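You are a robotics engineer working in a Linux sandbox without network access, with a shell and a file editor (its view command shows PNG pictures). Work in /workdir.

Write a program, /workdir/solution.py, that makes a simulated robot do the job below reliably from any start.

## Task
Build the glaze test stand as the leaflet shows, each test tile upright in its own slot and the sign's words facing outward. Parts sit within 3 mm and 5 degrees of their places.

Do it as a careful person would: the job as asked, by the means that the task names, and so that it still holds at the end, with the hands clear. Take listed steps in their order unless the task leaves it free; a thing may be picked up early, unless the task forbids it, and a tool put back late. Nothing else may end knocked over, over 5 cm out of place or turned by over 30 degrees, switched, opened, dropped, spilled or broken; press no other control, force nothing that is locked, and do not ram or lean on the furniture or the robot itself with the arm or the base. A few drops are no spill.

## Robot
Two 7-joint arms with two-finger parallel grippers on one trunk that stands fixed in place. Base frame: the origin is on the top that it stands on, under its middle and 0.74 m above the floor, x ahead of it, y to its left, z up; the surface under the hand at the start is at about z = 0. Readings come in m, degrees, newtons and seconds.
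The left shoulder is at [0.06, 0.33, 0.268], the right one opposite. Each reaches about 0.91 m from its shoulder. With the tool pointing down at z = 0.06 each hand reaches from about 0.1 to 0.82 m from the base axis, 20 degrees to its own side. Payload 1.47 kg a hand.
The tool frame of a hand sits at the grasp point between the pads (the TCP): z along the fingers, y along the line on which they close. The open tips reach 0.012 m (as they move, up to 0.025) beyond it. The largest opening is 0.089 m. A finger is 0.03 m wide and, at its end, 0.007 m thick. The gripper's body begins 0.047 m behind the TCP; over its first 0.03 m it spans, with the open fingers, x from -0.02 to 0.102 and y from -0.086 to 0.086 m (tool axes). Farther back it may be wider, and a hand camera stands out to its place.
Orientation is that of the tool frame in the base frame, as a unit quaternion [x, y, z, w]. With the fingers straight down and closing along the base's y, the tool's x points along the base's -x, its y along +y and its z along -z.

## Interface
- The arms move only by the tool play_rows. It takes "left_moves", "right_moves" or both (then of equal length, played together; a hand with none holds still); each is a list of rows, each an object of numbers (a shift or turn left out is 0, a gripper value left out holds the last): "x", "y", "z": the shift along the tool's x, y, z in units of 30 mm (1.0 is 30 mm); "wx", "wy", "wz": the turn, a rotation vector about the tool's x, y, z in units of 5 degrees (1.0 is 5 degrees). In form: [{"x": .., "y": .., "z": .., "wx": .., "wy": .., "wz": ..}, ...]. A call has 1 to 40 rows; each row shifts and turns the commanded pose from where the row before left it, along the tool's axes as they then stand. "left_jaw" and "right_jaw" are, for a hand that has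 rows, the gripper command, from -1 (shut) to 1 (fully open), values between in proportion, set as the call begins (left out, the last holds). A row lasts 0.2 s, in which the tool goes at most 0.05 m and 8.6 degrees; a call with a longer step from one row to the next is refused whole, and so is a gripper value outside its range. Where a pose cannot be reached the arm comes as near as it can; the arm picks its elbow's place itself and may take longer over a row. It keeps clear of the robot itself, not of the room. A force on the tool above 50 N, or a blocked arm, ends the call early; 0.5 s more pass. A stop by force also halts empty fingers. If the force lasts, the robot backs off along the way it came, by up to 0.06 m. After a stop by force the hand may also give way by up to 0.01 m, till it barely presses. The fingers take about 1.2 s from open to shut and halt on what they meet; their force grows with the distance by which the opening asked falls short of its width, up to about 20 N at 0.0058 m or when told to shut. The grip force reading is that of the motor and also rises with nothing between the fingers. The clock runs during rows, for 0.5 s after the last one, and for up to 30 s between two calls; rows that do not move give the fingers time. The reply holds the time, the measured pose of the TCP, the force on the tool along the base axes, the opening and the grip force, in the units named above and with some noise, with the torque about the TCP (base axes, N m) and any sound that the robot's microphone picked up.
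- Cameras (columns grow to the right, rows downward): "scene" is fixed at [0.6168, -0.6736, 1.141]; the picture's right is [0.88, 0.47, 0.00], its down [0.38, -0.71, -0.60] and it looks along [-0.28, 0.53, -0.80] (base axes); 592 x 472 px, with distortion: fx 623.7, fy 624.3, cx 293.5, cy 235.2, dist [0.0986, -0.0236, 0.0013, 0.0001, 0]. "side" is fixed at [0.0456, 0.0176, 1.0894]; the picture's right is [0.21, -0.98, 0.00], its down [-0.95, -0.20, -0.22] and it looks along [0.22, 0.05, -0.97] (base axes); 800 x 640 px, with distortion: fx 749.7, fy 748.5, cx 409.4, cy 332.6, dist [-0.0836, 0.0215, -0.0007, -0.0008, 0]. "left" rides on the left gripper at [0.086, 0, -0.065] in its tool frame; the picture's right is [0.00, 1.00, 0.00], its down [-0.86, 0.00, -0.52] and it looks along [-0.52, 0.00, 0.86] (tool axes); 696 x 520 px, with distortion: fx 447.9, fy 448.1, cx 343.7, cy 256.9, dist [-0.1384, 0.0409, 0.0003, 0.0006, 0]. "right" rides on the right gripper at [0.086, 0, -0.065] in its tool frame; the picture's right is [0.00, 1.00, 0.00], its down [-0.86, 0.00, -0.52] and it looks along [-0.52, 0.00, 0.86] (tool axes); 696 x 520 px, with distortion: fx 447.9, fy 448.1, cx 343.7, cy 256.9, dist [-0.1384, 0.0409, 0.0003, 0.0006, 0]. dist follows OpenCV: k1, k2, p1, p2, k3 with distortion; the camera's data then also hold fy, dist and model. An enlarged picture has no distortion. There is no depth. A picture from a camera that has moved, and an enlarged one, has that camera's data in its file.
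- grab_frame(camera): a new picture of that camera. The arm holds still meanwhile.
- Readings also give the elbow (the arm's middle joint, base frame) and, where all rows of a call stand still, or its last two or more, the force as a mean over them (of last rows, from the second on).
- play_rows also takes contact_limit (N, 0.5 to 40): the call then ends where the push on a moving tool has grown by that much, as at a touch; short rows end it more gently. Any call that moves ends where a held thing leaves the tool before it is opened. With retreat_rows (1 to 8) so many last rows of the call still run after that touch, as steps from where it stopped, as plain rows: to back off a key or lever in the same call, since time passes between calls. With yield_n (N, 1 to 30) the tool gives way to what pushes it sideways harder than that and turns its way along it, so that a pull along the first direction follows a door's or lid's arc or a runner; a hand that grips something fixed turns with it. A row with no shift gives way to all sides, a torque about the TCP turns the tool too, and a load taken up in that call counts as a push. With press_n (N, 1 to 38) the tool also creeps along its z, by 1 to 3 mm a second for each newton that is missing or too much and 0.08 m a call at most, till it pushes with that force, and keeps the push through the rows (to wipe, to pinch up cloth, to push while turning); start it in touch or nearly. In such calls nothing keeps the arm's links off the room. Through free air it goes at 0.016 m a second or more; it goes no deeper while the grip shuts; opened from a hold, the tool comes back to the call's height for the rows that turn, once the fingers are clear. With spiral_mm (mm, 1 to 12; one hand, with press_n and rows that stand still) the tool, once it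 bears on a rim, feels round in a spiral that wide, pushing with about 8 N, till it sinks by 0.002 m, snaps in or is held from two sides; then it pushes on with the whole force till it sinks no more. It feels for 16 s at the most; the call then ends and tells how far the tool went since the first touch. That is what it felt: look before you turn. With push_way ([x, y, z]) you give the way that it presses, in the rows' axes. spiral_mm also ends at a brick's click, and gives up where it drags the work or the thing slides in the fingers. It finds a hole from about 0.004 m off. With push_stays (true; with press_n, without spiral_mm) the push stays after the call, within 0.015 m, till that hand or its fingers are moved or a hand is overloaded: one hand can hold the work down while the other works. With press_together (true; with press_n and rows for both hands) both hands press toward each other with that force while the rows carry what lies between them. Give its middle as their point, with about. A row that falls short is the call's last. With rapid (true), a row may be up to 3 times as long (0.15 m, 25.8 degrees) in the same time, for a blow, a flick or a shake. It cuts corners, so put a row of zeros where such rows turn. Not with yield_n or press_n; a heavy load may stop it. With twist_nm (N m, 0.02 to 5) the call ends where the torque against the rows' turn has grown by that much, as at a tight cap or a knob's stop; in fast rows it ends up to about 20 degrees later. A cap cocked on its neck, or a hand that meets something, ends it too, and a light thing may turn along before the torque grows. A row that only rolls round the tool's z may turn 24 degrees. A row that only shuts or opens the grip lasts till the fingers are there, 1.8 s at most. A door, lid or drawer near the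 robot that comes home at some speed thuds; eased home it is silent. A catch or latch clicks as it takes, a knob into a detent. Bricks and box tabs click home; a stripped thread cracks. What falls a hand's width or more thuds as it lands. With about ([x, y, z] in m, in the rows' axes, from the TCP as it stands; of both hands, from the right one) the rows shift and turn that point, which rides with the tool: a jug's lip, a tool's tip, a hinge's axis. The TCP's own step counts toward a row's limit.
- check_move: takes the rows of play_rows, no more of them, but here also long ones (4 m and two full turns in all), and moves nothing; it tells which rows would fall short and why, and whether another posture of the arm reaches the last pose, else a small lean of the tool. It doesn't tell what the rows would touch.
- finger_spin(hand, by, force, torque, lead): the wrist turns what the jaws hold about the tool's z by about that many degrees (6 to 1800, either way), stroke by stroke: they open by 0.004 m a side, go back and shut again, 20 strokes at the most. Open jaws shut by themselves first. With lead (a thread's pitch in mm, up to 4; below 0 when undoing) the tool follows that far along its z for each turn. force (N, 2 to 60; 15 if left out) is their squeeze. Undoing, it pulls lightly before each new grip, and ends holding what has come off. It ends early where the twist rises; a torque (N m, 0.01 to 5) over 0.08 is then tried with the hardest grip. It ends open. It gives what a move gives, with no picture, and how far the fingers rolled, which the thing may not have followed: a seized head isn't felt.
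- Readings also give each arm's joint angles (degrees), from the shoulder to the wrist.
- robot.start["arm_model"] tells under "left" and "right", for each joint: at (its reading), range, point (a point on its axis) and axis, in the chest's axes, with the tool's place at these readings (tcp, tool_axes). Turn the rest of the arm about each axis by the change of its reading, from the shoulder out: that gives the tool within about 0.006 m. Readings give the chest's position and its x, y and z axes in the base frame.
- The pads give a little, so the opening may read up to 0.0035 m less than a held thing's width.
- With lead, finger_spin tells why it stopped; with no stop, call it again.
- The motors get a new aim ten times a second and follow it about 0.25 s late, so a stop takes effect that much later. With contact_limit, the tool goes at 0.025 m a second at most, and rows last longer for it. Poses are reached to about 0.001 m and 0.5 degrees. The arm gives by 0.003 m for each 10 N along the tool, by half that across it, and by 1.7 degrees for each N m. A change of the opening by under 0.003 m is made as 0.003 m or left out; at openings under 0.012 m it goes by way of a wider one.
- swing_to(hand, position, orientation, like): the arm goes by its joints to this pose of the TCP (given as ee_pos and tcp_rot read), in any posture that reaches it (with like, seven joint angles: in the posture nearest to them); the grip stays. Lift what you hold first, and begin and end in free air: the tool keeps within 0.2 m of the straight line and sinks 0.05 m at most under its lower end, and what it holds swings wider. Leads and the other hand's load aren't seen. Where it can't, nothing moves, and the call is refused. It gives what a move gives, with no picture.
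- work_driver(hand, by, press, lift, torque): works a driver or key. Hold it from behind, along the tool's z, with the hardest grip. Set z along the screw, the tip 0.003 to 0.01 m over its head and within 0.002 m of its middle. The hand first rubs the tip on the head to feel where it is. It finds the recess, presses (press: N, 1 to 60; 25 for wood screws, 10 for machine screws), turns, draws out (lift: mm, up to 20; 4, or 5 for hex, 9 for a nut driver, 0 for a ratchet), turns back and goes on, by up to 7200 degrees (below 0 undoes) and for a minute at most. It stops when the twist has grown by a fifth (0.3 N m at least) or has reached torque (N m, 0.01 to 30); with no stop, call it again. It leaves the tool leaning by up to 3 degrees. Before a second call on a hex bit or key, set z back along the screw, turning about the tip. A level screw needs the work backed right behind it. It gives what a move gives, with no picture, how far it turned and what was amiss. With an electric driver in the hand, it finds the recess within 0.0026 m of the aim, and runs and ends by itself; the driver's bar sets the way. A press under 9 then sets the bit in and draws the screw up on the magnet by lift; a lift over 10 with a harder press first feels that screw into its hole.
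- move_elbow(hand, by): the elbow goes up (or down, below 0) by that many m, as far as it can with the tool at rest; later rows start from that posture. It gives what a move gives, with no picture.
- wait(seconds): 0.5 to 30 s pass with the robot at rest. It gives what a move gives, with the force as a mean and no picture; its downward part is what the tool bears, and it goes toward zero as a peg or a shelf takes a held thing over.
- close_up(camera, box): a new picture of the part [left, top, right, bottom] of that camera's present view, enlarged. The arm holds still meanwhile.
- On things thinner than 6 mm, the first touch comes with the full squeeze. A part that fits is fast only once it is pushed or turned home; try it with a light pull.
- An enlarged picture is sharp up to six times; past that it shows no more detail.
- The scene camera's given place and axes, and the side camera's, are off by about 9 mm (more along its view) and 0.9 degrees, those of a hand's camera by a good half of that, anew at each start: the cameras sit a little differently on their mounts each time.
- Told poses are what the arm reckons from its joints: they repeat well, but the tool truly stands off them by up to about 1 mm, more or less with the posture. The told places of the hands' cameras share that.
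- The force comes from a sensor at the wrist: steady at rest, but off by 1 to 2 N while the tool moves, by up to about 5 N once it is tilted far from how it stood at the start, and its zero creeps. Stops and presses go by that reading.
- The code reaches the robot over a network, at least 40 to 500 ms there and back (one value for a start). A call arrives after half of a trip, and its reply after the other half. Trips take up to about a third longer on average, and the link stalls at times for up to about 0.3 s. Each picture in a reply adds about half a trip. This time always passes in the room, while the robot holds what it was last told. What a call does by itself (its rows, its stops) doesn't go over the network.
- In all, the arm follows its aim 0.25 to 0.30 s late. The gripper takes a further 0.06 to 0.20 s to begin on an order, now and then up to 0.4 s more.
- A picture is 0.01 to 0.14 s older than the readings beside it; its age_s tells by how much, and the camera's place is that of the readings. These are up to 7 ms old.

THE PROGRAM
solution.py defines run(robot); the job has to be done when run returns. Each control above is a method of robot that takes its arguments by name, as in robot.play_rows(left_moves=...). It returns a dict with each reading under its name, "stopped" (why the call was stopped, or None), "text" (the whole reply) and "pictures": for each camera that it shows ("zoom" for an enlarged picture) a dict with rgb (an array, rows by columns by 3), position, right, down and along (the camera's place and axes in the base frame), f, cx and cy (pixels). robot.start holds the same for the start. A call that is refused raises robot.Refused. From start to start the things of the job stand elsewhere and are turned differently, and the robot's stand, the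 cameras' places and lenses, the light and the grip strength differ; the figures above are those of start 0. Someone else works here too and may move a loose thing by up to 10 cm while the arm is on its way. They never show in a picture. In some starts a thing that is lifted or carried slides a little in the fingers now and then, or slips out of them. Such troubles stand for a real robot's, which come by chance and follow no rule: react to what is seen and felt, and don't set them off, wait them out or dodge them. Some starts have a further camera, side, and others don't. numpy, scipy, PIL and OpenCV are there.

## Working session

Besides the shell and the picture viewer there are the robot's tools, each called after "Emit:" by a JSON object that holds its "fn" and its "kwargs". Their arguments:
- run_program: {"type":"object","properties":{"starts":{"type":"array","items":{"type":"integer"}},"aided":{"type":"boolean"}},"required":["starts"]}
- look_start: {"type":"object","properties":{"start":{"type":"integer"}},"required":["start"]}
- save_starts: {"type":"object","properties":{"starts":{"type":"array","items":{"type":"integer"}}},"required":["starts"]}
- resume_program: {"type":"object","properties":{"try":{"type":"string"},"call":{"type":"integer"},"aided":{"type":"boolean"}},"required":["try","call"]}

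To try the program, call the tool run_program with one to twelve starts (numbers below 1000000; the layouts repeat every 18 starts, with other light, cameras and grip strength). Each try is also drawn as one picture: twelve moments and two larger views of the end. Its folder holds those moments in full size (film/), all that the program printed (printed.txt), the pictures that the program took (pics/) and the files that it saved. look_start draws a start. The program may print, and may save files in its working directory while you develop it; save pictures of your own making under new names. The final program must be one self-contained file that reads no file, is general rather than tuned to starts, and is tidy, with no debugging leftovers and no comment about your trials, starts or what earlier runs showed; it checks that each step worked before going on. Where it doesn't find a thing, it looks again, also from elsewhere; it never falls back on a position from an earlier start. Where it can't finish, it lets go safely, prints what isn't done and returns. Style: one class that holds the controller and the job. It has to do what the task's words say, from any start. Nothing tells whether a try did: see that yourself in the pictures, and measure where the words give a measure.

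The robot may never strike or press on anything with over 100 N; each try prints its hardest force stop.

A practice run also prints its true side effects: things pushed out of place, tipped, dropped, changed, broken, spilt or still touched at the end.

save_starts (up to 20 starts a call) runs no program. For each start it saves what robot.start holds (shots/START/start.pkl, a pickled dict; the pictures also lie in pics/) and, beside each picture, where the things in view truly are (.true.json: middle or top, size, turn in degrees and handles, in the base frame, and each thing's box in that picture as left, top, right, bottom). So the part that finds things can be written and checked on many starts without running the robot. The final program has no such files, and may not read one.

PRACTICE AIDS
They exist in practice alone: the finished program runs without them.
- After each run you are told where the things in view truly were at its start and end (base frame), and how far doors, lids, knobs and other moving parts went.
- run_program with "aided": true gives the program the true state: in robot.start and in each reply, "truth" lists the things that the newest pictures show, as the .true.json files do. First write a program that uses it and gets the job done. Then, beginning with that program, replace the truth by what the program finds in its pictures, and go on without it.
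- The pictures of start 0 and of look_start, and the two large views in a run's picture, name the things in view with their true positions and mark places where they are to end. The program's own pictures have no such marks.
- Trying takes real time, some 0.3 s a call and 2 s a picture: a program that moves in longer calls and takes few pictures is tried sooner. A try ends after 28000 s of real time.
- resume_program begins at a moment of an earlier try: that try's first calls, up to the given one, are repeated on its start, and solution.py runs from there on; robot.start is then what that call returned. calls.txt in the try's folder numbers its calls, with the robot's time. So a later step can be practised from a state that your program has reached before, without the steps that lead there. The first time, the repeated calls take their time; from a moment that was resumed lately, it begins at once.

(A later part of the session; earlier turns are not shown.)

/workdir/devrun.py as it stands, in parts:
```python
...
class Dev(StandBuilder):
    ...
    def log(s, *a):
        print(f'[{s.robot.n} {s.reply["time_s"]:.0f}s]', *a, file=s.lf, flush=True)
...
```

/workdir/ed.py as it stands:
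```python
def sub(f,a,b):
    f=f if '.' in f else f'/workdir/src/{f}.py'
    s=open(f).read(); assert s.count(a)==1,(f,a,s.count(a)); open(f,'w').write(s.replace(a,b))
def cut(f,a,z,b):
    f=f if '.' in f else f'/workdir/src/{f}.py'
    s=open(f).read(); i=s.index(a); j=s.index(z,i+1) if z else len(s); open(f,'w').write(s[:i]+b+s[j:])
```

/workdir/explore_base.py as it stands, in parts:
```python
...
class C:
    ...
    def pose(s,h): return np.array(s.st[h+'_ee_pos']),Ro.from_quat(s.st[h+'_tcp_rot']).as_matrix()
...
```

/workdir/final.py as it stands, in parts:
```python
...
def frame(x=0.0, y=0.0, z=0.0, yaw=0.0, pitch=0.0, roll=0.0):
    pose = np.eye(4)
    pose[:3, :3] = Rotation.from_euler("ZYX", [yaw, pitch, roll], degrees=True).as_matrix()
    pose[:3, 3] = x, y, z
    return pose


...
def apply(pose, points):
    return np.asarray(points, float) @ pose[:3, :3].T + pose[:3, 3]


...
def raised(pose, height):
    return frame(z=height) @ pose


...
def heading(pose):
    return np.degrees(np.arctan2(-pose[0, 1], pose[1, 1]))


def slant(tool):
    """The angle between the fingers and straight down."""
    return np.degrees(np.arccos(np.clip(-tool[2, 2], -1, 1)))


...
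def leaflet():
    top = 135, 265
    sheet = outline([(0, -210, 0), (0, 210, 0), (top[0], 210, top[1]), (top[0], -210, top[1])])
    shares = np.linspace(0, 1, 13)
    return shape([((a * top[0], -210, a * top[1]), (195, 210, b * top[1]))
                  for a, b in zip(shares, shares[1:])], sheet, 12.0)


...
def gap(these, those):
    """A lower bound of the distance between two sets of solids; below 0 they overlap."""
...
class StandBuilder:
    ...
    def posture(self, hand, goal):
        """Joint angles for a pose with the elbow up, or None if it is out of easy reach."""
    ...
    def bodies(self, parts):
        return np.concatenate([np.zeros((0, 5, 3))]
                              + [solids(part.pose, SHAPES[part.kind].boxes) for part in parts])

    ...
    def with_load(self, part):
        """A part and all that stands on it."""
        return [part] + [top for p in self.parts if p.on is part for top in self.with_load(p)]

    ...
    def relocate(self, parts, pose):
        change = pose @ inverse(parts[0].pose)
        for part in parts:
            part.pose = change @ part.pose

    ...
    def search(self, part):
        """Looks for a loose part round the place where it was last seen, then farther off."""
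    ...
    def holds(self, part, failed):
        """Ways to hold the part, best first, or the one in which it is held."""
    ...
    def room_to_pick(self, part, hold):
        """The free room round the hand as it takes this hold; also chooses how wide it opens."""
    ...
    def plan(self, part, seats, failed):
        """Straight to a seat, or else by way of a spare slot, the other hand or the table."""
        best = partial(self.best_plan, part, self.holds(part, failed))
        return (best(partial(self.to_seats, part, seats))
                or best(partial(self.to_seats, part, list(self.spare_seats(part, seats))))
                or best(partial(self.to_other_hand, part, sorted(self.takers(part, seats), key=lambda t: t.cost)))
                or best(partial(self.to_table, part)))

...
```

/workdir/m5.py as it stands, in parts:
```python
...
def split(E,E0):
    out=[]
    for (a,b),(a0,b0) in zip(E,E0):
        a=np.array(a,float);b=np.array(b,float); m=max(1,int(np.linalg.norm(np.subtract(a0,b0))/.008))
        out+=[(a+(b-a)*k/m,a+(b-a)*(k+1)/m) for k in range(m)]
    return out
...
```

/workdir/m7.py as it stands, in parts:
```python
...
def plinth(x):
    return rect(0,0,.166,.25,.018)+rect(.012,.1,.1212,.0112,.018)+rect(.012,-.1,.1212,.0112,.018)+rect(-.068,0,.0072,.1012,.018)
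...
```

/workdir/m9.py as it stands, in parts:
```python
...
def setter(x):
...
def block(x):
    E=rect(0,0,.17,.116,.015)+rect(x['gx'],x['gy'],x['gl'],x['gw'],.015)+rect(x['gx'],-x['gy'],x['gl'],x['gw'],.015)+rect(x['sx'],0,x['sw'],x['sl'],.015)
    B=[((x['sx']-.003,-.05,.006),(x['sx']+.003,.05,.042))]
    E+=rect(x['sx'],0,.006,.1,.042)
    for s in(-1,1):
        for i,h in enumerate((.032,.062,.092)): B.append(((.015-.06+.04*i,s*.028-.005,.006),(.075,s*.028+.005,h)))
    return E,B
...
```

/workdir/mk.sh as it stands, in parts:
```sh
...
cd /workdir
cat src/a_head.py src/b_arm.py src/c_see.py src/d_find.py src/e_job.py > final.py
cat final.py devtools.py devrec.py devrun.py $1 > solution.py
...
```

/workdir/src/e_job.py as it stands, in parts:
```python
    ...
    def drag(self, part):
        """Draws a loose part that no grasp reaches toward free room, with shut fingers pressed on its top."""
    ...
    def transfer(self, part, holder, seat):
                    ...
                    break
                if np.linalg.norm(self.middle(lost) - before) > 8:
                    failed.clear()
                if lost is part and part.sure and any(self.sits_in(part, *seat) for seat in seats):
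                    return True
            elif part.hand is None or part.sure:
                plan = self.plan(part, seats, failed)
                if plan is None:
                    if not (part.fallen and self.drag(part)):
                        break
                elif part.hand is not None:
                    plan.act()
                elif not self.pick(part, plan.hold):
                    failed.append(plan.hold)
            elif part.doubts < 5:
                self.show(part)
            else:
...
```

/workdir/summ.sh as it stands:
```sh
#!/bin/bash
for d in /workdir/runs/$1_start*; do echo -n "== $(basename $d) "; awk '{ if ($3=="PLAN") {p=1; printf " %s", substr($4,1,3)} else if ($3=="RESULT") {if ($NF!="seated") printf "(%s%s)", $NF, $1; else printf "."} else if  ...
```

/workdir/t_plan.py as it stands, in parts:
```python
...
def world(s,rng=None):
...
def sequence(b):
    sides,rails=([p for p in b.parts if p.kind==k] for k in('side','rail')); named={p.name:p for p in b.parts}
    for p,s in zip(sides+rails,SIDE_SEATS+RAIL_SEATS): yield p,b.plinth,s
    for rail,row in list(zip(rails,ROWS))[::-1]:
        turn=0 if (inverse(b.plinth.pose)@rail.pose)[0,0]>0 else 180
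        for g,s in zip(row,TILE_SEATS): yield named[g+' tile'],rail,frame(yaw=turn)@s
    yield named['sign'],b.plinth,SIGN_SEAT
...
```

View /workdir/v/a.png

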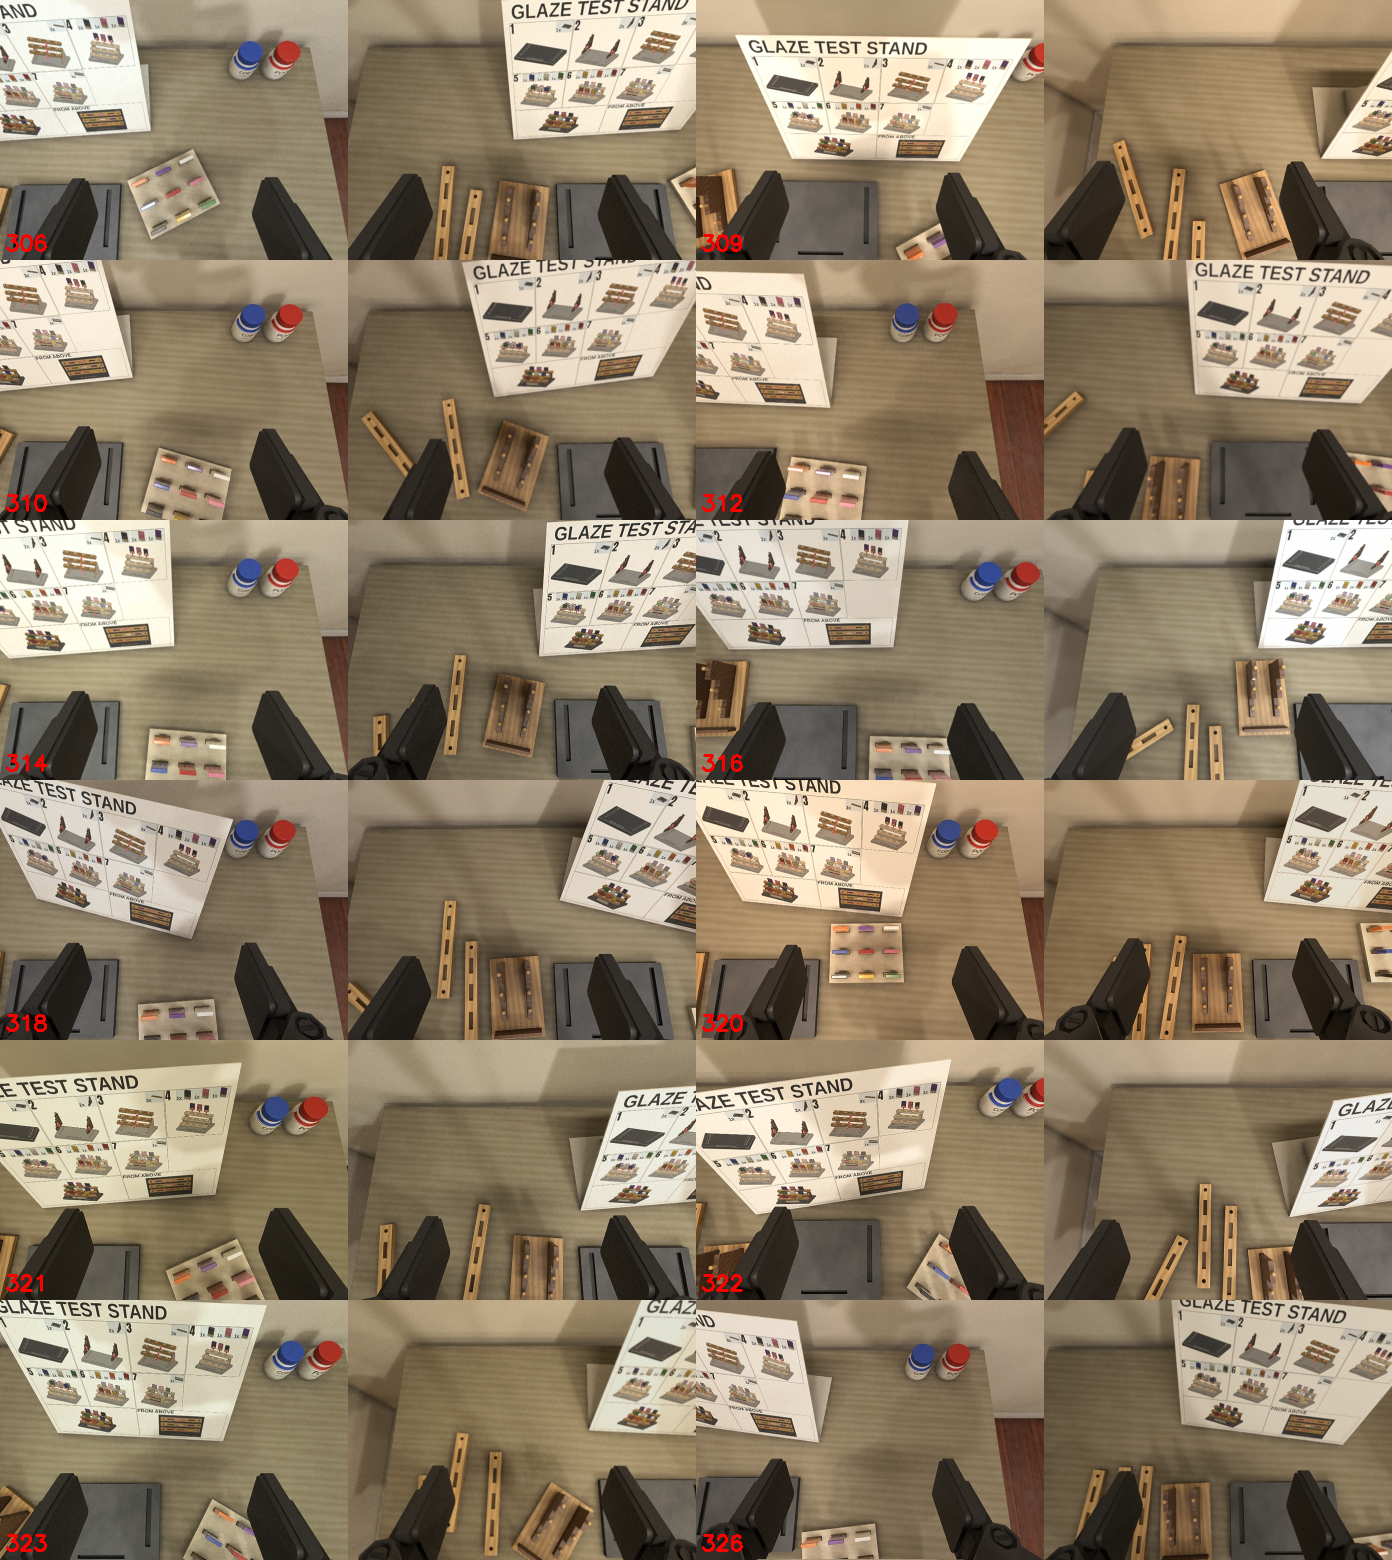

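```bash
cd /workdir && cat t_plan.py; cat t_cmd.py | head -60
```

```text
from off import *
exec(source())
PY={0:20,2:70,3:-130,4:20,5:20,6:120,7:-30,8:20,9:-30}
def world(s,rng=None):
    class R: start=pickle.load(open(f'shots/{s}/start.pkl','rb'))
    b=StandBuilder(R); T=truth(s); N={}
    for t in T: N.setdefault(t['name'],[]).append(t)
    def P(t,z=0): return frame(t['centre'][0]*1000,t['centre'][1]*1000,z,t['yaw']+90)
    b.leaflet.pose=P(N['leaflet'][0])@frame(-96.5) if 'leaflet' in N else frame(500,0)
    b.setter.pose=P(N['red test tile'][0]) if s<2 else None
    tiles=[t for t in T if 'tile' in t['name'] and 'setter' not in t['name']]
    c=np.mean([t['centre'] for t in tiles],0)*1000; b.setter.pose=frame(c[0],c[1],0,tiles[0]['yaw']+90)
    b.block.pose=P(N['title sign'][0])@frame(71)
    b.plinth.pose=P(N['slate plinth'][0]) if 'slate plinth' in N else frame(320,PY.get(s,(b.block.pose[1,3]-100+b.setter.pose[1,3]+110)/2))
    for h,seats in((b.block,BLOCK_SEATS),(b.setter,SETTER_SEATS)):
        for k,seat in seats: b.add(k,h,seat)
    for t in tiles:
        p=min((p for p in b.parts if p.kind=='tile'),key=lambda p:np.linalg.norm(p.pose[:3,3]-1000*np.array(t['centre']))); p.name=t['name'].replace(' test','')
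    for t in N['slotted rail']: b.add('rail').pose=P(t)
    for p in b.parts: p.known=True
    return b
def sequence(b):
    sides,rails=([p for p in b.parts if p.kind==k] for k in('side','rail')); named={p.name:p for p in b.parts}
    for p,s in zip(sides+rails,SIDE_SEATS+RAIL_SEATS): yield p,b.plinth,s
    for rail,row in list(zip(rails,ROWS))[::-1]:
        turn=0 if (inverse(b.plinth.pose)@rail.pose)[0,0]>0 else 180
        for g,s in zip(row,TILE_SEATS): yield named[g+' tile'],rail,frame(yaw=turn)@s
    yield named['sign'],b.plinth,SIGN_SEAT
if __name__=='__main__':
    for s in map(int,sys.argv[1:]):
        b=world(s); o=[]; t0=time.time(); hid=0; deep=0
        for p,h,seat in sequence(b):
            seats=[(h,seat@frame(yaw=t)) for t in ((0,180) if p.kind in('rail','tile') else (0,))]
            for k in range(3):
                pl=b.plan(p,seats,[])
                if pl is None: o.append(p.name[:4]+':NONE'); break
                name=pl.act.func.__name__; H=pl.hold
                d='%s:%s%.0f/%.1f/%.1f/w%d/y%.0f'%(p.name[:4],H.hand[0],slant(H.pose),H.room,pl.merit,H.width,H.pose[1,3])
                if name=='place' and p.kind=='tile' and pl.holder is h: T_=h.pose@pl.seat@H.pose; hid+=hidden(apply(h.pose@pl.seat,[(0,0,20)]),(raised(T_,15)@CAMERA_MOUNT)[:3,3],b.obstacles([p]))[0]; deep+=(H.pose@frame(z=fingertip(H.width)))[2,3]-15*np.sin(np.radians(slant(H.pose)))<30
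                if p.kind=='sign': o.append('z%.0f'%(H.pose[2,3]-24.6))
                if name!='place': o.append(name+'!'+d); break
                p.on,p.pose,p.seat=pl.holder,pl.holder.pose@pl.seat,pl.seat
                if pl.holder is h:
                    if pl.merit<1.6 or (p.kind=='rail' and abs(H.pose[1,3])>21): o.append(d)
                    break
                o.append('via-'+d)
            if p.on is not h: p.on,p.pose=h,h.pose@seat
        print(s,'%.0fs'%(time.time()-t0),'hid',hid,'deep',deep,*o,flush=True)
from off import *
exec(source())
t=Tape(sys.argv[1]); b=StandBuilder(t); hand=sys.argv[2]; lo,hi=map(int,sys.argv[3:5]); cmd=None
for k,(n,kw,r) in enumerate(t.L):
    if k<lo or k>hi or n!='play_rows' or hand+'_moves' not in kw: continue
    b.reply=r; T=b.tool(hand)
    if t.L[k+1][0]=='close_up':
        p=t.L[k+1][2]['pictures']['zoom']; C=np.eye(4); C[:3,:3]=Rotation.from_matrix(np.stack([p[q] for q in('right','down','along')],1)).as_matrix(); C[:3,3]=p['position']*1e3; T=C@inverse(CAMERA_MOUNT)
    if cmd is None: cmd=T; T0=T; continue
    for row in kw[hand+'_moves']: cmd=cmd@step(np.array([row.get(q,0) for q in ROW_KEYS])*ROW_UNITS)
    print(k,len(kw[hand+'_moves']),'cmd',between(T0,cmd),'told',between(T0,T),'d',between(cmd,T)[:3])
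```

```bash
cd /workdir && cat > t_lay.py <<'E'
from t_plan import *
def xyz(p): return '(%4.0f %4.0f %4.0f)'%(p[0,3],p[1,3],heading(p))
for s in range(18):
    b=world(s)
    rails=[p for p in b.parts if p.kind=='rail']
    objs=[b.plinth,b.block,b.setter,b.leaflet]+rails
    g=min(gap(b.bodies([a]),b.bodies([c])) for a,c in itertools.combinations(objs,2))
    print(s,'P',xyz(b.plinth.pose),'B',xyz(b.block.pose),'S',xyz(b.setter.pose),'L',xyz(b.leaflet.pose),'R',*[xyz(r.pose) for r in rails],'gap %.0f'%g)
E
python3 t_lay.py
```

```text
0 P ( 320   20   -0) B ( 319  231   -8) S ( 385 -230   25) L ( 500    0   -0) R ( 277  343   84) ( 330  400   90) ( 217  502   62) gap 17
1 P ( 320 -101   -0) B ( 262  141   -0) S ( 319 -353  -27) L ( 485    5   -7) R ( 330  240   90) ( 386  310   91) ( 334  413   79) gap 17
2 P ( 320   70   -0) B ( 316  298    2) S ( 219 -168    7) L ( 522  110   -8) R ( 328  400   88) ( 326  454   88) ( 320  526  -97) gap 17
3 P ( 320 -130   -0) B ( 332  131   18) S ( 240 -406   27) L ( 458 -252   -0) R ( 390  416  -67) ( 203  259   90) ( 318  314   87) gap 27
4 P ( 320   20   -0) B ( 361  248  -21) S ( 305 -260  -15) L ( 500    0   -0) R ( 181  120    5) ( 403  388  103) ( 396  533  133) gap 18
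5 P ( 320   20   -0) B ( 371  242   -1) S ( 337 -243  -22) L ( 500    0   -0) R ( 349  356   89) ( 327  407   88) ( 369  511  101) gap 21
6 P ( 320  120   -0) B ( 283  334   -4) S ( 305 -127   -7) L ( 510   79   -3) R ( 245  460   93) ( 225  523   86) ( 429  653   49) gap 22
7 P ( 320  -30   -0) B ( 362  201    1) S ( 426 -287    5) L ( 532   66    8) R ( 330  290   90) ( 291  365   86) ( 237  490  126) gap 15
8 P ( 320   20   -0) B ( 372  242  -11) S ( 267 -261   -5) L ( 500    0   -0) R ( 397  384   88) ( 252  539  100) ( 292  466   94) gap 30
9 P ( 320  -30   -0) B ( 272  181   -2) S ( 395 -289   14) L ( 500    0   -0) R ( 351  279   91) ( 410  368  100) ( 416  477  103) gap 23
10 P ( 320  -95   -0) B ( 420  122    2) S ( 266 -322   -1) L ( 543  -86    1) R ( 241  227   93) ( 287  285   90) ( 298  431   32) gap 14
11 P ( 320   -9   -0) B ( 305  228    2) S ( 372 -257   -3) L ( 500    0   -0) R ( 307  342   81) ( 485  502  131) ( 205  488  119) gap 25
12 P ( 320   -3   -0) B ( 333  234    3) S ( 241 -250    4) L ( 507  -81  -15) R ( 343  337   93) ( 444  400  -90) ( 287  535  -37) gap 29
13 P ( 320    2   -0) B ( 388  229   -0) S ( 320 -234  -25) L ( 500    0   -0) R ( 342  353   89) ( 330  400   90) ( 368  531 -147) gap 2
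14 P ( 320   12   -0) B ( 333  232    1) S ( 423 -219    1) L ( 500    0   -0) R ( 348  333   84) ( 328  407   90) ( 298  488   79) gap 7
15 P ( 320  -59   -0) B ( 293  195   -4) S ( 270 -322   22) L ( 453 -125    4) R ( 339  332   83) ( 292  536   97) ( 203  440   84) gap 30
16 P ( 320 -162   -0) B ( 265   90    4) S ( 265 -424  -36) L ( 449 -161    9) R ( 331  194   87) ( 383  251   89) ( 272  352 -117) gap 22
17 P ( 320  -80   -0) B ( 296  160  -33) S ( 265 -367  -30) L ( 500    0   -0) R ( 299  460  -87) ( 355  299   89) ( 402  392  -95) gap 20
```

```bash
cd /workdir && cat > t_synth.py <<'E'
from t_plan import *
def xyz(p): return '(%4.0f %4.0f %4.0f)'%(p[0,3],p[1,3],heading(p))
def synth(seed):
    r=np.random.default_rng(seed); b=world(1); U=r.uniform
    rails=[p for p in b.parts if p.kind=='rail']
    while True:
        py=U(-165,125); placed=[]
        def put(part,gen):
            for _ in range(60):
                b.relocate(b.with_load(part),gen())
                if all(gap(b.bodies([part]),b.bodies([q]))>14 for q in placed) and gap(b.bodies([part]),b.fixtures)>20:
                    placed.append(part); return True
        ok=(put(b.plinth,lambda:frame(r.choice([320,320,320,270,300]),py)) and
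            put(b.leaflet,lambda:frame(U(445,550),py+U(-130,110),0,U(-15,15))) and
            put(b.block,lambda:frame(U(250,430),py+U(205,275),0,U(-35,30))) and
            put(b.setter,lambda:frame(U(210,435),py-U(225,295),0,U(-37,37))) and
            all(put(q,lambda:frame(U(180,480),b.block.pose[1,3]+U(85,330),0,90+r.normal(0,25))) for q in rails))
        if ok: return b
if __name__=='__main__':
  for s in range(int(sys.argv[1]),int(sys.argv[2])):
    b=synth(s); o=[]; t0=time.time()
    head='P%s B%s S%s L%s'%tuple(xyz(p.pose) for p in (b.plinth,b.block,b.setter,b.leaflet))
    for p,h,seat in sequence(b):
        seats=[(h,seat@frame(yaw=t)) for t in ((0,180) if p.kind in('rail','tile') else (0,))]
        for k in range(3):
            pl=b.plan(p,seats,[])
            if pl is None: o.append(p.name[:4]+':NONE'+xyz(p.pose)); break
            name=pl.act.func.__name__; H=pl.hold
            d='%s:%s%.0f/%.1f/%.1f'%(p.name[:4],H.hand[0],slant(H.pose),H.room,pl.merit)
            if name!='place': o.append(name+'!'+d); break
            p.on,p.pose,p.seat=pl.holder,pl.holder.pose@pl.seat,pl.seat
            if pl.holder is h:
                if pl.merit<0: o.append(d)
                break
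            o.append('via-'+d)
        if p.on is not h: p.on,p.pose=h,h.pose@seat
    print(s,'%.0fs'%(time.time()-t0),head if o else '',*o,flush=True)
E
(timeout 560 python3 t_synth.py 0 40 > v/sy0.txt 2>&1 &); OMP_NUM_THREADS=1 timeout 560 python3 t_synth.py 100 140 > v/sy1.txt 2>&1; sleep 5; cat v/sy0.txt v/sy1.txt | cut -c1-330
```

```text
0 2s 
1 2s 
2 3s 
3 1s 
4 7s P( 300  108   -0) B( 318  370  -24) S( 406 -155   30) L( 548   -2    3) via-sign:l12/2.6/1.9
5 5s P( 320   68   -0) B( 319  302  -32) S( 221 -226   11) L( 499    7  -13) via-sign:l22/3.0/1.5
6 6s P( 320   -9   -0) B( 287  256   -7) S( 322 -287    3) L( 484  -49   15) via-sign:l32/3.0/1.0
7 5s 
8 2s 
9 6s P( 300   87   -0) B( 255  323   -3) S( 431 -193  -14) L( 508  144    6) via-sign:l32/0.5/-1.5
10 10s P( 320  112   -0) B( 274  365   20) S( 306 -180   24) L( 532   18    0) via-sign:l32/1.6/-0.5
11 3s P( 270 -128   -0) B( 417   82  -27) S( 325 -399  -17) L( 508 -251  -11) yell:l22/3.0/-0.1
12 5s 
13 1s 
14 2s 
15 7s P( 270   36   -0) B( 276  291  -13) S( 313 -257   21) L( 481  -83    2) via-sign:l32/1.4/-0.4
16 8s P( 300   -1   -0) B( 254  266   21) S( 367 -236   14) L( 455  -47    4) via-sign:l22/3.0/1.5
17 11s P( 320   80   -0) B( 319  315    5) S( 247 -177    5) L( 504   38   -9) via-sign:l32/2.8/0.7
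18 2s 
19 4s 
20 8s 
21 2s 
22 11s P( 270  -59   -0) B( 259  185    4) S( 259 -340   -6) L( 454  -32   -1) via-sign:l12/2.7/1.9
23 2s 
24 3s 
25 4s P( 300 -118   -0) B( 285  156   16) S( 243 -381    7) L( 468 -160  -15) yell:r32/2.3/-1.4
26 8s P( 320  -22   -0) B( 312  250   -1) S( 256 -265    4) L( 452   19    9) via-sign:r6/3.0/1.6
27 6s P( 320   37   -0) B( 303  308   -9) S( 251 -248   30) L( 528  -90   -9) via-sign:l32/2.4/0.5
28 5s P( 320   82   -0) B( 309  348   27) S( 330 -198  -13) L( 525  -40  -13) via-sign:l32/2.8/1.3
29 1s 
30 3s 
31 1s 
32 2s 
33 4s 
34 2s 
35 2s 
36 2s 
37 3s 
38 6s P( 320  -24   -0) B( 257  239   -3) S( 309 -283  -27) L( 521   -2   13) via-sign:l32/3.0/1.0
39 1s 
100 3s 
101 2s 
102 3s 
103 1s 
104 2s 
105 4s P( 300   20   -0) B( 287  287    0) S( 348 -225    4) L( 455   12   -3) via-sign:l32/2.9/0.9
106 9s P( 320  120   -0) B( 275  348  -23) S( 225 -173  -26) L( 458  101   14) via-sign:l22/2.3/0.9
107 12s P( 300   23   -0) B( 264  257   29) S( 248 -259  -20) L( 498   69   -0) via-sign:r6/3.0/1.7
108 9s P( 300   83   -0) B( 264  322   23) S( 309 -185    2) L( 457   37   -8) via-sign:l32/1.2/-0.1
109 7s P( 320   -7   -0) B( 285  208   -2) S( 332 -302   36) L( 524  -58    3) via-sign:r6/3.0/1.6
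110 10s P( 270  105   -0) B( 268  341   -1) S( 320 -165   -5) L( 520   95   -8) via-sign:l32/1.2/-0.6
111 3s P( 270 -120   -0) B( 270  140   28) S( 299 -411  -14) L( 498  -92    8) yell:r6/0.9/-0.6
112 5s P( 270 -131   -0) B( 339  132  -18) S( 280 -407  -33) L( 529 -257  -13) yell:l32/3.0/-0.2
113 8s P( 270 -145   -0) B( 258  110   -3) S( 273 -420   24) L( 460 -128   -1) yell:r22/3.0/-0.1 via-sign:l0/2.7/2.4
114 4s 
115 8s P( 320   39   -0) B( 271  287   -8) S( 259 -217  -26) L( 502  106  -15) via-sign:l32/1.3/-0.5
116 2s 
117 6s P( 320   89   -0) B( 304  343  -10) S( 251 -175   27) L( 508   45    0) via-sign:l32/3.0/1.0
118 7s P( 270  105   -0) B( 257  357   25) S( 308 -181  -32) L( 474   27    1) sign:NONE( 192  327   25)
119 10s P( 320  112   -0) B( 254  357  -34) S( 336 -181  -27) L( 531   17    8) via-sign:l22/3.0/1.5
120 2s 
121 2s 
122 2s 
123 2s 
124 2s 
125 2s 
126 2s 
127 4s P( 270 -147   -0) B( 355  125   18) S( 250 -438   -5) L( 476  -58   -6) yell:r22/1.7/-0.4
128 2s 
129 1s 
130 4s 
131 2s 
132 1s 
133 5s P( 320  118   -0) B( 293  380   22) S( 339 -150   19) L( 483  126    3) via-sign:l32/0.9/-0.4
134 3s 
135 4s P( 300   -6   -0) B( 283  263   -2) S( 406 -272    4) L( 540  101   -8) via-sign:l32/3.0/1.0
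136 5s P( 270 -128   -0) B( 341  143  -21) S( 249 -410    2) L( 457 -169   10) yell:r22/1.2/-0.9
137 7s P( 320   84   -0) B( 336  329  -13) S( 225 -176   25) L( 490  104   -1) via-sign:l22/3.0/1.5
138 6s P( 270    1   -0) B( 265  252  -12) S( 394 -277   23) L( 504   96   11) via-sign:l32/2.3/0.5
139 5s P( 270  -44   -0) B( 266  215  -20) S( 249 -289   11) L( 460 -156   13) via-sign:l32/2.9/0.9
```

```bash
cd /workdir && python3 t_plan.py 0 1 2 3 4 5 6 7 8 9 10 11 12 13 14 15 16 17 2>&1 | cut -c1-220; ./summ.sh 024 | sed 's/INJECT/INJ/g; s/\[//g' | cut -c1-420
```

```text
0 3s hid 0 deep 9 z19
1 2s hid 0 deep 9 yell:r12/2.5/1.5/w34/y0 z19
2 4s hid 0 deep 9 gree:r32/3.0/1.3/w34/y0 z23 via-sign:l32/3.0/1.0/w6/y-42 z19
3 4s hid 0 deep 7 rail:l22/2.9/1.6/w28/y-29 blac:r32/1.6/0.6/w34/y0 blue:r32/3.0/1.0/w8/y-13 yell:r22/2.7/0.0/w8/y-9 z19
4 2s hid 0 deep 9 z19
5 2s hid 0 deep 9 z19
6 6s hid 0 deep 9 z16 via-sign:l32/1.8/0.0/w6/y42 z19
7 2s hid 0 deep 9 rail:l12/1.8/1.6/w28/y-5 z19
8 3s hid 0 deep 9 gree:r32/3.0/1.3/w34/y0 z19
9 1s hid 0 deep 9 z19
10 3s hid 0 deep 9 yell:r22/2.3/-0.4/w34/y0 z19
11 1s hid 0 deep 9 rail:l12/3.0/2.3/w28/y-25 z19
12 2s hid 0 deep 9 gree:r32/3.0/1.3/w34/y0 z19
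13 1s hid 0 deep 9 z19
14 1s hid 0 deep 9 z19
15 4s hid 0 deep 9 rail:l22/3.0/1.7/w28/y-29 z19
16 2s hid 0 deep 8 yell:l32/3.0/-0.2/w8/y13 z19
17 3s hid 0 deep 9 yell:r22/2.3/0.2/w34/y0 z19
== 024_start306  sid. sid. rai. rai. rai<find rail><find rail> rai. pur. pin. bla. gre. whi. blu. red. ora. yel. sig. | The stand is built.
== 024_start309  sid. sid. rai. rai(held116)<SHOW><HAND>. rai. pur. pin. bla. gre. whi. blu. red. ora. yel. sig. | The stand is built.
== 024_start310  sid. sid. rai. rai. rai. pur. pin. bla. gre. whi. blu. red. ora. yel. sig. | The stand is built.
== 024_start312  sid. sid. rai. rai. rai. pur. pin. bla. gre. whi. blu. red. ora. yel. sig(held325)<SHOW><HAND><HAND>(held361)<SHOW>. sig. | The stand is built.
== 024_start314  sid. sid. rai. rai. rai. pur. pin. bla. gre. whi. blu. red. ora. yel. sig. | The stand is built.
== 024_start316  sid. sid. rai. rai. rai. pur. pin. bla. gre. whi. blu. red. ora. yel. sig(held343)<SHOW>. | The stand is built.
== 024_start318  sid. sid<LOST68>(loose68)<SEAR> sid. rai. rai. rai. pur. pin. bla. gre. whi. blu. red. ora. yel. sig. | The stand is built.
== 024_start320  sid. sid. rai. rai(jam117). rai. pur. pin. bla. gre. whi. blu. red. ora. yel. sig(jam355)<SHOW>. | The stand is built.
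== 024_start321  sid. sid. rai. rai. rai. pur. pin. bla. gre. whi. blu. red. ora. yel. sig(jam338)<SHOW>. | The stand is built.
== 024_start322  sid. sid. rai. rai<short99><short102> rai. rai. pur. pin. bla. gre. whi. blu. red. ora. yel. sig<LOST349><SEAR> sig<SHOW-NO376><SHOW>. | The stand is built.
== 024_start323  sid. sid. rai<find rail><find rail> rai. rai. rai. pur. pin. bla. gre. whi. blu. red. ora. yel. sig. | The stand is built.
== 024_start326  sid. sid. rai. rai. rai. pur. pin. bla. gre. whi. blu. red. ora. yel yel. sig. sig. | The stand is built.
```

```bash
cd /workdir && cat L; awk '$3=="PLAN" && $4=="sign" {p=1} p' runs/024_start312/log.txt | cut -c1-200 | head -120
```

```text
#!/bin/bash
awk -v a=$2 -v b=$3 '{n=substr($1,2)+0; if (n>=a && n<=b) print}' /workdir/runs/$1/log.txt | tr -s ' ' | cut -c1-${4:-170}
[309 690s] PLAN sign ('place', 'block', 'left', 6, array([ 0.  , 42.06, 40.85]), 32, 1.7, -0.06) 4.2s
[313 710s]    fit block 2 0.73 178 [-0.16  0.07  0.    0.    0.   -0.  ]
[313 710s]    fit sign 1 0.73 71 [ 0.29 -0.07  0.    0.    0.    0.14]
[315 713s]    fit block 2 0.67 171 [-0.1  -0.35  0.    0.    0.   -0.1 ]
[315 713s]    fit sign 1 0.72 76 [ 0.02 -0.21  0.    0.    0.   -0.02]
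[317 718s]   jaw 0 5.9 [0.2, -0.2, 0.4] [-59.7 -19.5  17.8 171.5  32.7  57.   17.2]
[318 720s] HELD sign ('place', 'block', 'left', 6, array([ 0.  , 42.98, 39.4 ]), 32, 3.0, -0.35) 5.0s
[321 730s]    grip sign 1 0.73 [-0.04 -0.51 -0.25 -0.06  0.06  0.07]
[321 730s]    fit block 1 0.79 115 [ 0.03  0.21 -0.    0.    0.    0.09]
[321 730s]    fit block 1 0.78 115 [ 0. -0.  0.  0.  0. -0.]
[321 730s]   measure True [12.8  -1.65 48.49 -0.07 -0.06 -0.24]
[323 734s]    grip sign 1 0.65 [ 0.17 -0.16  0.04 -0.1   0.02  0.13]
[323 734s]    fit block 1 0.69 109 [-0.25 -0.02  0.    0.    0.   -0.08]
[323 734s]   measure True [ 0.27 -0.31 12.31 -0.16 -0.03  0.44]
[325 736s]    grip sign 1 0.62 [-0.07 -0.35  0.   -0.05  0.15 -0.06]
[325 736s]   measure False [-0.05  0.03 12.47 -0.18 -0.02 -0.08]
[325 736s] RESULT sign held
[329 750s]    grip sign 88 0.76 [  0.     1.25  36.03  -0.   179.98   2.49]
[330 758s] SHOWN sign True
[330 758s] HELD sign ('hand_over', '', 'left', 6, array([ 0.07, 42.32, 38.44]), 0, 3.0, -2.32) 5.2s
[333 772s]    grip sign 1 0.66 [ 0.41 -0.98 -0.69 -0.13 -0.13  0.28]
[334 774s]   jaw 88.7 88.8 [-0.4, -0.4, -0.5] [-64.  -15.1  -1.6 104.2  -0.6  90.6 -45.5]
[337 781s]    fit sign 1 0.84 43 [-0.84 -1.43 -0.29 -0.66  0.02 -0.45]
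[339 783s]    fit sign 1 0.82 26 [-0.22  0.52 -1.02 -0.44 -0.11  0.28]
[341 790s]   jaw 0 5.9 [-0.8, -0.5, -0.5] [-18.8 -30.7  35.6 122.4  48.5  78.3 -84.2]
[342 792s]   jaw 14 14.0 [0.3, -0.1, 0.7] [ -9.8 -27.8  29.1 123.7  46.2  74.8  97. ]
[344 800s] HANDED sign True 6 [  0.   -42.06  40.85]
[344 800s] HELD sign ('hand_over', '', 'right', 6, array([  0.  , -41.34,  41.37]), 31, 3.0, -2.32) 4.9s
[346 807s]    grip sign 1 0.75 [ 0.13  0.4   0.04 -0.01  0.   -0.04]
[347 809s]   jaw 88.7 88.5 [0.3, 0.2, 0.3] [-37.7 -16.5 -23.2 103.9  -6.3  91.2 -39.9]
[350 816s]    fit sign 1 0.69 81 [ 0.08  0.18  0.34  1.55  0.06 -0.26]
[352 817s]    fit sign 1 0.74 84 [ 0.02  0.11 -0.78  1.06  0.02  0.01]
[354 824s]   jaw 0 5.9 [0.7, -0.2, 0.4] [ -9.4 -26.2  30.4 121.1  42.3  75.4 100.5]
[355 826s]   jaw 14 14.0 [-0.2, -0.5, -0.5] [-18.6 -30.   35.4 122.4  48.8  78.5 -84.2]
[357 834s] HANDED sign True 6 [ 0.   42.06 40.85]
[357 834s] HELD sign ('place', 'block', 'left', 6, array([ 0.  , 42.33, 40.59]), 29, 3.0, 0.87) 4.2s
[359 843s]    grip sign 1 0.68 [-0.04  0.93 -0.19  0.05  0.11  0.04]
[359 843s]    fit block 1 0.81 116 [-0.01 -0.09  0.    0.    0.    0.06]
[359 843s]    fit block 1 0.81 116 [-0. -0.  0.  0.  0.  0.]
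[359 843s]   measure True [12.48 -0.94 49.   -0.01 -0.08  0.41]
[361 846s]    grip sign 1 0.57 [0.11 0.49 0.1  0.04 0.05 0.08]
[361 846s]   measure False [-0.48 -0.21 12.09 -0.01 -0.07 -0.08]
[361 846s] RESULT sign held
[365 860s]    grip sign 88 0.74 [   0.01    2.31   -2.32   -0.      3.01 -179.97]
[366 868s] SHOWN sign True
[366 868s] HELD sign ('place', 'block', 'left', 6, array([-0.02, 40.63, 41.67]), 0, 3.0, 1.8) 5.1s
[368 880s]    grip sign 1 0.68 [ 0.13 -1.44  0.68 -0.06  0.01  0.11]
[368 880s]    fit block 1 0.81 115 [ 0.12  0.25  0.    0.    0.   -0.02]
[368 880s]    fit block 1 0.81 115 [-0.  0.  0.  0.  0.  0.]
[368 880s]   measure True [13.1  -3.01 48.98  0.04 -0.05  0.3 ]
[370 884s]    grip sign 1 0.66 [-0.05 -0.2   0.01 -0.01  0.08 -0.07]
[370 884s]    fit block 1 0.68 108 [ 0.26 -0.39  0.    0.    0.   -0.  ]
[370 884s]   measure True [-0.17 -0.38 11.78  0.07  0.02  0.25]
[373 891s]   jaw 13 12.9 [0.1, -0.1, 0.6] [ -7.7  11.3  12.3 137.6  -1.2  64.9   2.7]
[377 897s]    fit block 1 0.81 115 [-0.31  0.1   0.    0.    0.    0.  ]
[377 897s]    fit sign 1 0.85 68 [-0.03  0.68 -0.86  0.09 -0.16  0.25]
[377 897s] RESULT sign seated
[377 897s] PLAN sign ('place', 'plinth', 'right', 6, array([ 0.  , 29.  , 43.14]), 0, 3.0, 2.17) 0.9s
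[382 916s]    fit block 2 0.79 172 [-0.18 -0.08  0.    0.    0.   -0.14]
[382 916s]    fit sign 1 0.83 44 [-0.22  0.87  0.    0.    0.    0.25]
[384 919s]    fit block 2 0.65 159 [-0.33  0.11  0.    0.    0.    0.01]
[384 919s]    fit sign 1 0.81 58 [-0.03  0.8   0.    0.    0.    0.07]
[386 924s]   jaw 0 5.9 [-0.2, -0.6, -0.2] [ 48.9  60.8  34.   61.2 -32.2  66.   84.8]
[387 926s] HELD sign ('place', 'plinth', 'right', 6, array([ 0.  , 29.66, 44.  ]), 0, 3.0, 3.0) 0.0s
[390 932s]    grip sign 1 0.83 [ 0.03  1.61  0.65  0.14 -0.08  0.03]
[390 932s]    fit plinth 15 0.48 267 [0.34 0.04 0.   0.   0.   0.18]
[390 932s]    fit plinth 1 0.81 32 [-1.65 -0.06  0.    0.    0.    0.18]
[390 932s]   measure True [-10.8    1.1   51.46   0.06   0.29  -0.06]
[392 936s]    grip sign 1 0.72 [ 0.36  0.01 -0.12  0.13 -0.22 -0.02]
[392 936s]    fit plinth 1 0.73 12 [ 0.08 -0.12  0.    0.    0.   -0.02]
[392 936s]   measure True [ 0.51 -0.13 14.46  0.13 -0.44 -0.08]
[394 941s]    grip sign 1 0.77 [-0.23  1.33  0.78  0.31  0.09  0.01]
[395 944s]   jaw 13 12.9 [-0.2, -0.7, -0.1] [ 16.7  39.3  56.2 114.9 -43.8  49.7   7.5]
[399 950s]    fit plinth 15 0.49 267 [ 1.73 -0.23  0.    0.    0.    0.01]
[399 950s]    fit sign 1 0.78 56 [-1.21  0.18  0.47  0.4  -0.63 -0.25]
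[399 950s] RESULT sign seated
[399 950s] DONE sign
```

```bash
cd /workdir && python3 - <<'E'
import glob,re
for d in sorted(glob.glob('runs/02[1-4]_start*')):
    try: L=open(d+'/log.txt').read().splitlines()
    except: continue
    hist=[]
    for l in L:
        if 'HELD sign' in l and 'place' in l: hold=re.search(r"'(block|plinth)'.*\]\), (\d+),",l); 
        m=re.search(r'grip sign (\d+) ([\d.]+) \[(.*)\]',l)
        if m:
            if m.group(1)=='1': hist.append(m.group(2))
            else: print(d[5:],hold.groups() if hold else '',' '.join(hist[-4:]),'| show',m.group(2),' '.join(m.group(3).split())); hist=[]
        if 'INJECT' in l or 'LOST' in l: hist.append('LOST')
        if 'RESULT sign' in l: hist.append(l.split()[-1])
E
```

```text
023_start202 ('plinth', '0') LOST LOST LOST loose | show 0.69 0. -0.14 0.68 -0.13 -0. -0.
023_start203 ('plinth', '0') LOST LOST loose | show 0.76 0.58 0.81 35.99 179.98 -0.74 0.03
023_start203 ('plinth', '0') 0.52 | show 0.74 -0. -0.48 -0. 0. -0. 0.14
023_start204 ('block', '32') LOST loose | show 0.71 -3.07 -0.63 36. 179.9 5.9 -0.
023_start209 ('plinth', '7') 0.75 0.82 0.84 jam | show 0.79 0. -1.14 -1.62 0.01 4.89 179.92
024_start312 ('block', '32') 0.73 0.65 0.62 held | show 0.76 0. 1.25 36.03 -0. 179.98 2.49
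024_start312 ('block', '29') 0.75 0.68 0.57 held | show 0.74 0.01 2.31 -2.32 -0. 3.01 -179.97
024_start316 ('plinth', '0') 0.65 held | show 0.79 0. 1.73 -1.96 -0.01 -4.96 179.93
024_start320 ('plinth', '0') 0.82 0.82 jam | show 0.69 0. -0.41 -0.13 0.06 0. -0.
024_start321 ('plinth', '0') 0.87 0.90 jam | show 0.78 -0. 0.3 0.99 0.28 0. -0.
024_start322 ('plinth', '0') LOST | show 0.78 0. -1.12 0.67 -0. -0.16 180.
024_start322 ('plinth', '0')  | show 0.78 0. -0.86 0.36 0.03 -0. -0.
```

```bash
cd /workdir && for b in 012 013 014 015 016 017 018 019 020 021 022 023 024; do ./summ.sh $b 2>/dev/null | grep -o '== [0-9]*_start[0-9]*\|<find [a-z]*>' | tr '\n' ' ' | sed 's/== /\n/g' | grep find; done | sed 's/<find //g; s/>//g' | cut -c1-100
```

```text
015_start6 rail rail 
015_start8 rail rail 
015_start9 rail rail 
018_start8 rail rail 
019_start3 rail rail 
019_start6 rail rail 
020_start108 rail rail 
020_start110 block block rail rail setter setter setter setter setter setter setter setter setter se
020_start124 setter 
020_start125 rail rail 
023_start211 setter setter setter setter setter setter setter setter setter setter setter setter set
024_start306 rail rail 
024_start323 rail rail 
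```

```bash
cd /workdir && cat > t_s118.py <<'E'
from t_synth import *
b=synth(int(sys.argv[1]))
for p,h,seat in sequence(b):
    if p.kind=='sign': break
    p.on,p.pose=h,h.pose@seat
print(p.pose[:3,3],heading(p.pose))
for hold in b.holds(p,[]):
    tool=p.pose@hold.pose
    if slant(tool)>42: continue
    j=[b.posture(hold.hand,raised(tool,u)) for u in (0,110)]
    if hold.hand=='right' and j[0] is None: continue
    if abs(slant(tool))>20: print(hold.hand,'slant %.0f'%slant(tool),np.round(tool[:3,3]),'wrist',np.round(apply(tool,(0,0,-150))),'head %.0f'%heading(tool),[None if q is None else np.round(q) for q in j],'room',b.room_to_pick(p,hold))
print(b.arms['left']['range'])
E
python3 t_s118.py 118 | cut -c1-220 | head -60
```

```text
[192.43 326.61   6.  ] 25.32833777502446
left slant 22 [209. 292.  46.] wrist [233. 241. 186.] head -65 [None, array([ 32., -49.,   0., 167., -12.,  82., 151.])] room 0
left slant 22 [201. 309.  46.] wrist [177. 360. 186.] head 115 [None, None] room 0
left slant 22 [201. 309.  46.] wrist [177. 360. 186.] head -65 [None, None] room 0
left slant 22 [209. 292.  46.] wrist [233. 241. 186.] head 115 [array([ 29., -28.,   0., 176., -16.,  51., -23.]), array([ 32., -49.,   0., 167., -12.,  82., -29.])] room 0
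left slant 22 [184. 344.  46.] wrist [208. 294. 186.] head -65 [None, array([ 23., -66.,   0., 173., -14.,  89., 141.])] room 0
left slant 22 [176. 361.  46.] wrist [152. 412. 186.] head 115 [None, None] room 0
left slant 22 [176. 361.  46.] wrist [152. 412. 186.] head -65 [None, None] room 0
left slant 22 [184. 344.  46.] wrist [208. 294. 186.] head 115 [None, array([ 23., -65.,   0., 173., -14.,  89., -39.])] room 0
left slant 32 [210. 289.  47.] wrist [244. 217. 174.] head -65 [None, None] room 0
left slant 32 [199. 312.  47.] wrist [165. 384. 174.] head 115 [None, None] room 0
left slant 32 [199. 312.  47.] wrist [165. 384. 174.] head -65 [None, None] room 0
left slant 32 [210. 289.  47.] wrist [244. 217. 174.] head 115 [array([ 35., -16.,   0., 169., -18.,  57., -16.]), array([ 37., -36.,   0., 161., -14.,  84., -22.])] room 0
left slant 32 [186. 341.  47.] wrist [220. 269. 174.] head -65 [None, array([ 31., -51.,   0., 169., -17.,  90., 150.])] room 0
left slant 32 [174. 365.  47.] wrist [140. 436. 174.] head 115 [None, array([ -70.,  -70.,    0.,  176.,   22.,   97., -137.])] room 0
left slant 32 [174. 365.  47.] wrist [140. 436. 174.] head -65 [None, array([-70., -70.,   0., 176.,  22.,  97.,  43.])] room 0
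left slant 32 [186. 341.  47.] wrist [220. 269. 174.] head 115 [None, array([ 31., -51.,   0., 169., -17.,  90., -30.])] room 0
left slant 22 [209. 292.  53.] wrist [233. 241. 192.] head -65 [None, array([ 32., -50.,   0., 166., -12.,  83., 151.])] room 0
left slant 22 [201. 309.  53.] wrist [177. 360. 192.] head 115 [None, None] room 0
left slant 22 [201. 309.  53.] wrist [177. 360. 192.] head -65 [None, None] room 0
left slant 22 [209. 292.  53.] wrist [233. 241. 192.] head 115 [array([ 30., -30.,   0., 176., -15.,  54., -24.]), array([ 32., -50.,   0., 166., -12.,  83., -29.])] room 0
left slant 22 [184. 344.  53.] wrist [208. 294. 192.] head -65 [None, array([ 23., -66.,   0., 172., -14.,  90., 140.])] room 0
left slant 22 [176. 361.  53.] wrist [152. 412. 192.] head 115 [None, None] room 0
left slant 22 [176. 361.  53.] wrist [152. 412. 192.] head -65 [None, None] room 0
left slant 22 [184. 344.  53.] wrist [208. 294. 192.] head 115 [None, array([ 23., -66.,   0., 172., -14.,  90., -40.])] room 0
left slant 22 [209. 292.  55.] wrist [233. 241. 195.] head -65 [None, array([ 32., -50.,   0., 165., -12.,  83., 151.])] room 0
left slant 22 [201. 309.  55.] wrist [177. 360. 195.] head 115 [None, None] room 0
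left slant 22 [201. 309.  55.] wrist [177. 360. 195.] head -65 [None, None] room 0
left slant 22 [209. 292.  55.] wrist [233. 241. 195.] head 115 [array([ 30., -31.,   0., 176., -15.,  54., -24.]), array([ 32., -50.,   0., 165., -12.,  83., -29.])] room 0
left slant 22 [184. 344.  55.] wrist [208. 294. 195.] head -65 [None, array([ 23., -66.,   0., 172., -14.,  91., 140.])] room 0
left slant 22 [176. 361.  55.] wrist [152. 412. 195.] head 115 [None, array([ -57.,  -83.,    0.,  177.,   19.,   97., -122.])] room 0
left slant 22 [176. 361.  55.] wrist [152. 412. 195.] head -65 [None, array([-58., -83.,   0., 177.,  19.,  97.,  58.])] room 0
left slant 22 [184. 344.  55.] wrist [208. 294. 195.] head 115 [None, array([ 23., -66.,   0., 172., -14.,  91., -40.])] room 0
left slant 32 [210. 289.  53.] wrist [244. 217. 181.] head -65 [None, None] room 0
left slant 32 [199. 312.  53.] wrist [165. 384. 181.] head 115 [None, None] room 0
left slant 32 [199. 312.  53.] wrist [165. 384. 181.] head -65 [None, None] room 0
left slant 32 [210. 289.  53.] wrist [244. 217. 181.] head 115 [array([ 35., -17.,   0., 168., -18.,  59., -16.]), array([ 37., -37.,   0., 160., -14.,  86., -23.])] room 0
left slant 32 [186. 341.  53.] wrist [220. 269. 181.] head -65 [None, array([ 31., -52.,   0., 168., -17.,  91., 150.])] room 0
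left slant 32 [174. 365.  53.] wrist [140. 436. 181.] head 115 [None, array([ -70.,  -70.,    0.,  175.,   22.,   98., -137.])] room 0
left slant 32 [174. 365.  53.] wrist [140. 436. 181.] head -65 [None, array([-70., -70.,   0., 175.,  22.,  98.,  43.])] room 0
left slant 32 [186. 341.  53.] wrist [220. 269. 181.] head 115 [None, array([ 31., -52.,   0., 168., -17.,  91., -30.])] room 0
left slant 32 [210. 289.  56.] wrist [244. 217. 183.] head -65 [None, None] room 0
left slant 32 [199. 312.  56.] wrist [165. 384. 183.] head 115 [None, None] room 0
left slant 32 [199. 312.  56.] wrist [165. 384. 183.] head -65 [None, None] room 0
left slant 32 [210. 289.  56.] wrist [244. 217. 183.] head 115 [array([ 35., -18.,   0., 168., -18.,  59., -16.]), array([ 37., -37.,   0., 160., -14.,  86., -23.])] room 0
left slant 32 [186. 341.  56.] wrist [220. 269. 183.] head -65 [None, array([ 31., -52.,   0., 168., -17.,  91., 150.])] room 0
left slant 32 [174. 365.  56.] wrist [140. 436. 183.] head 115 [None, array([ -70.,  -70.,    0.,  175.,   22.,   98., -136.])] room 0
left slant 32 [174. 365.  56.] wrist [140. 436. 183.] head -65 [None, array([-70., -70.,   0., 175.,  22.,  98.,  44.])] room 0
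left slant 32 [186. 341.  56.] wrist [220. 269. 183.] head 115 [None, array([ 31., -52.,   0., 168., -17.,  91., -30.])] room 0
[[-175.0, 175.0], [-116.0, 118.0], [-175.0, 175.0], [-3.0, 181.0], [-175.0, 175.0], [-95.0, 178.0], [-175.0, 175.0]]
```

```bash
cd /workdir && python3 - <<'E'
from ed import sub
sub('src/e_job.py',"if not (part.fallen and self.drag(part)):","if not (part.on is None and self.drag(part)):")
for f in ('src/c_see.py',):
    s=open(f).read()
    print(repr(s[-150:]))
print(repr(open('src/d_find.py').read()[:60]))
E
```

```text
'        if len(points) < 6:\n            return []\n        return [np.log(np.median(sample(view.image, project(view, points)), axis=0).ravel() + 8)]\n\n\n'
'    # Finding things\n\n    def add(self, kind, on=None, seat='
```

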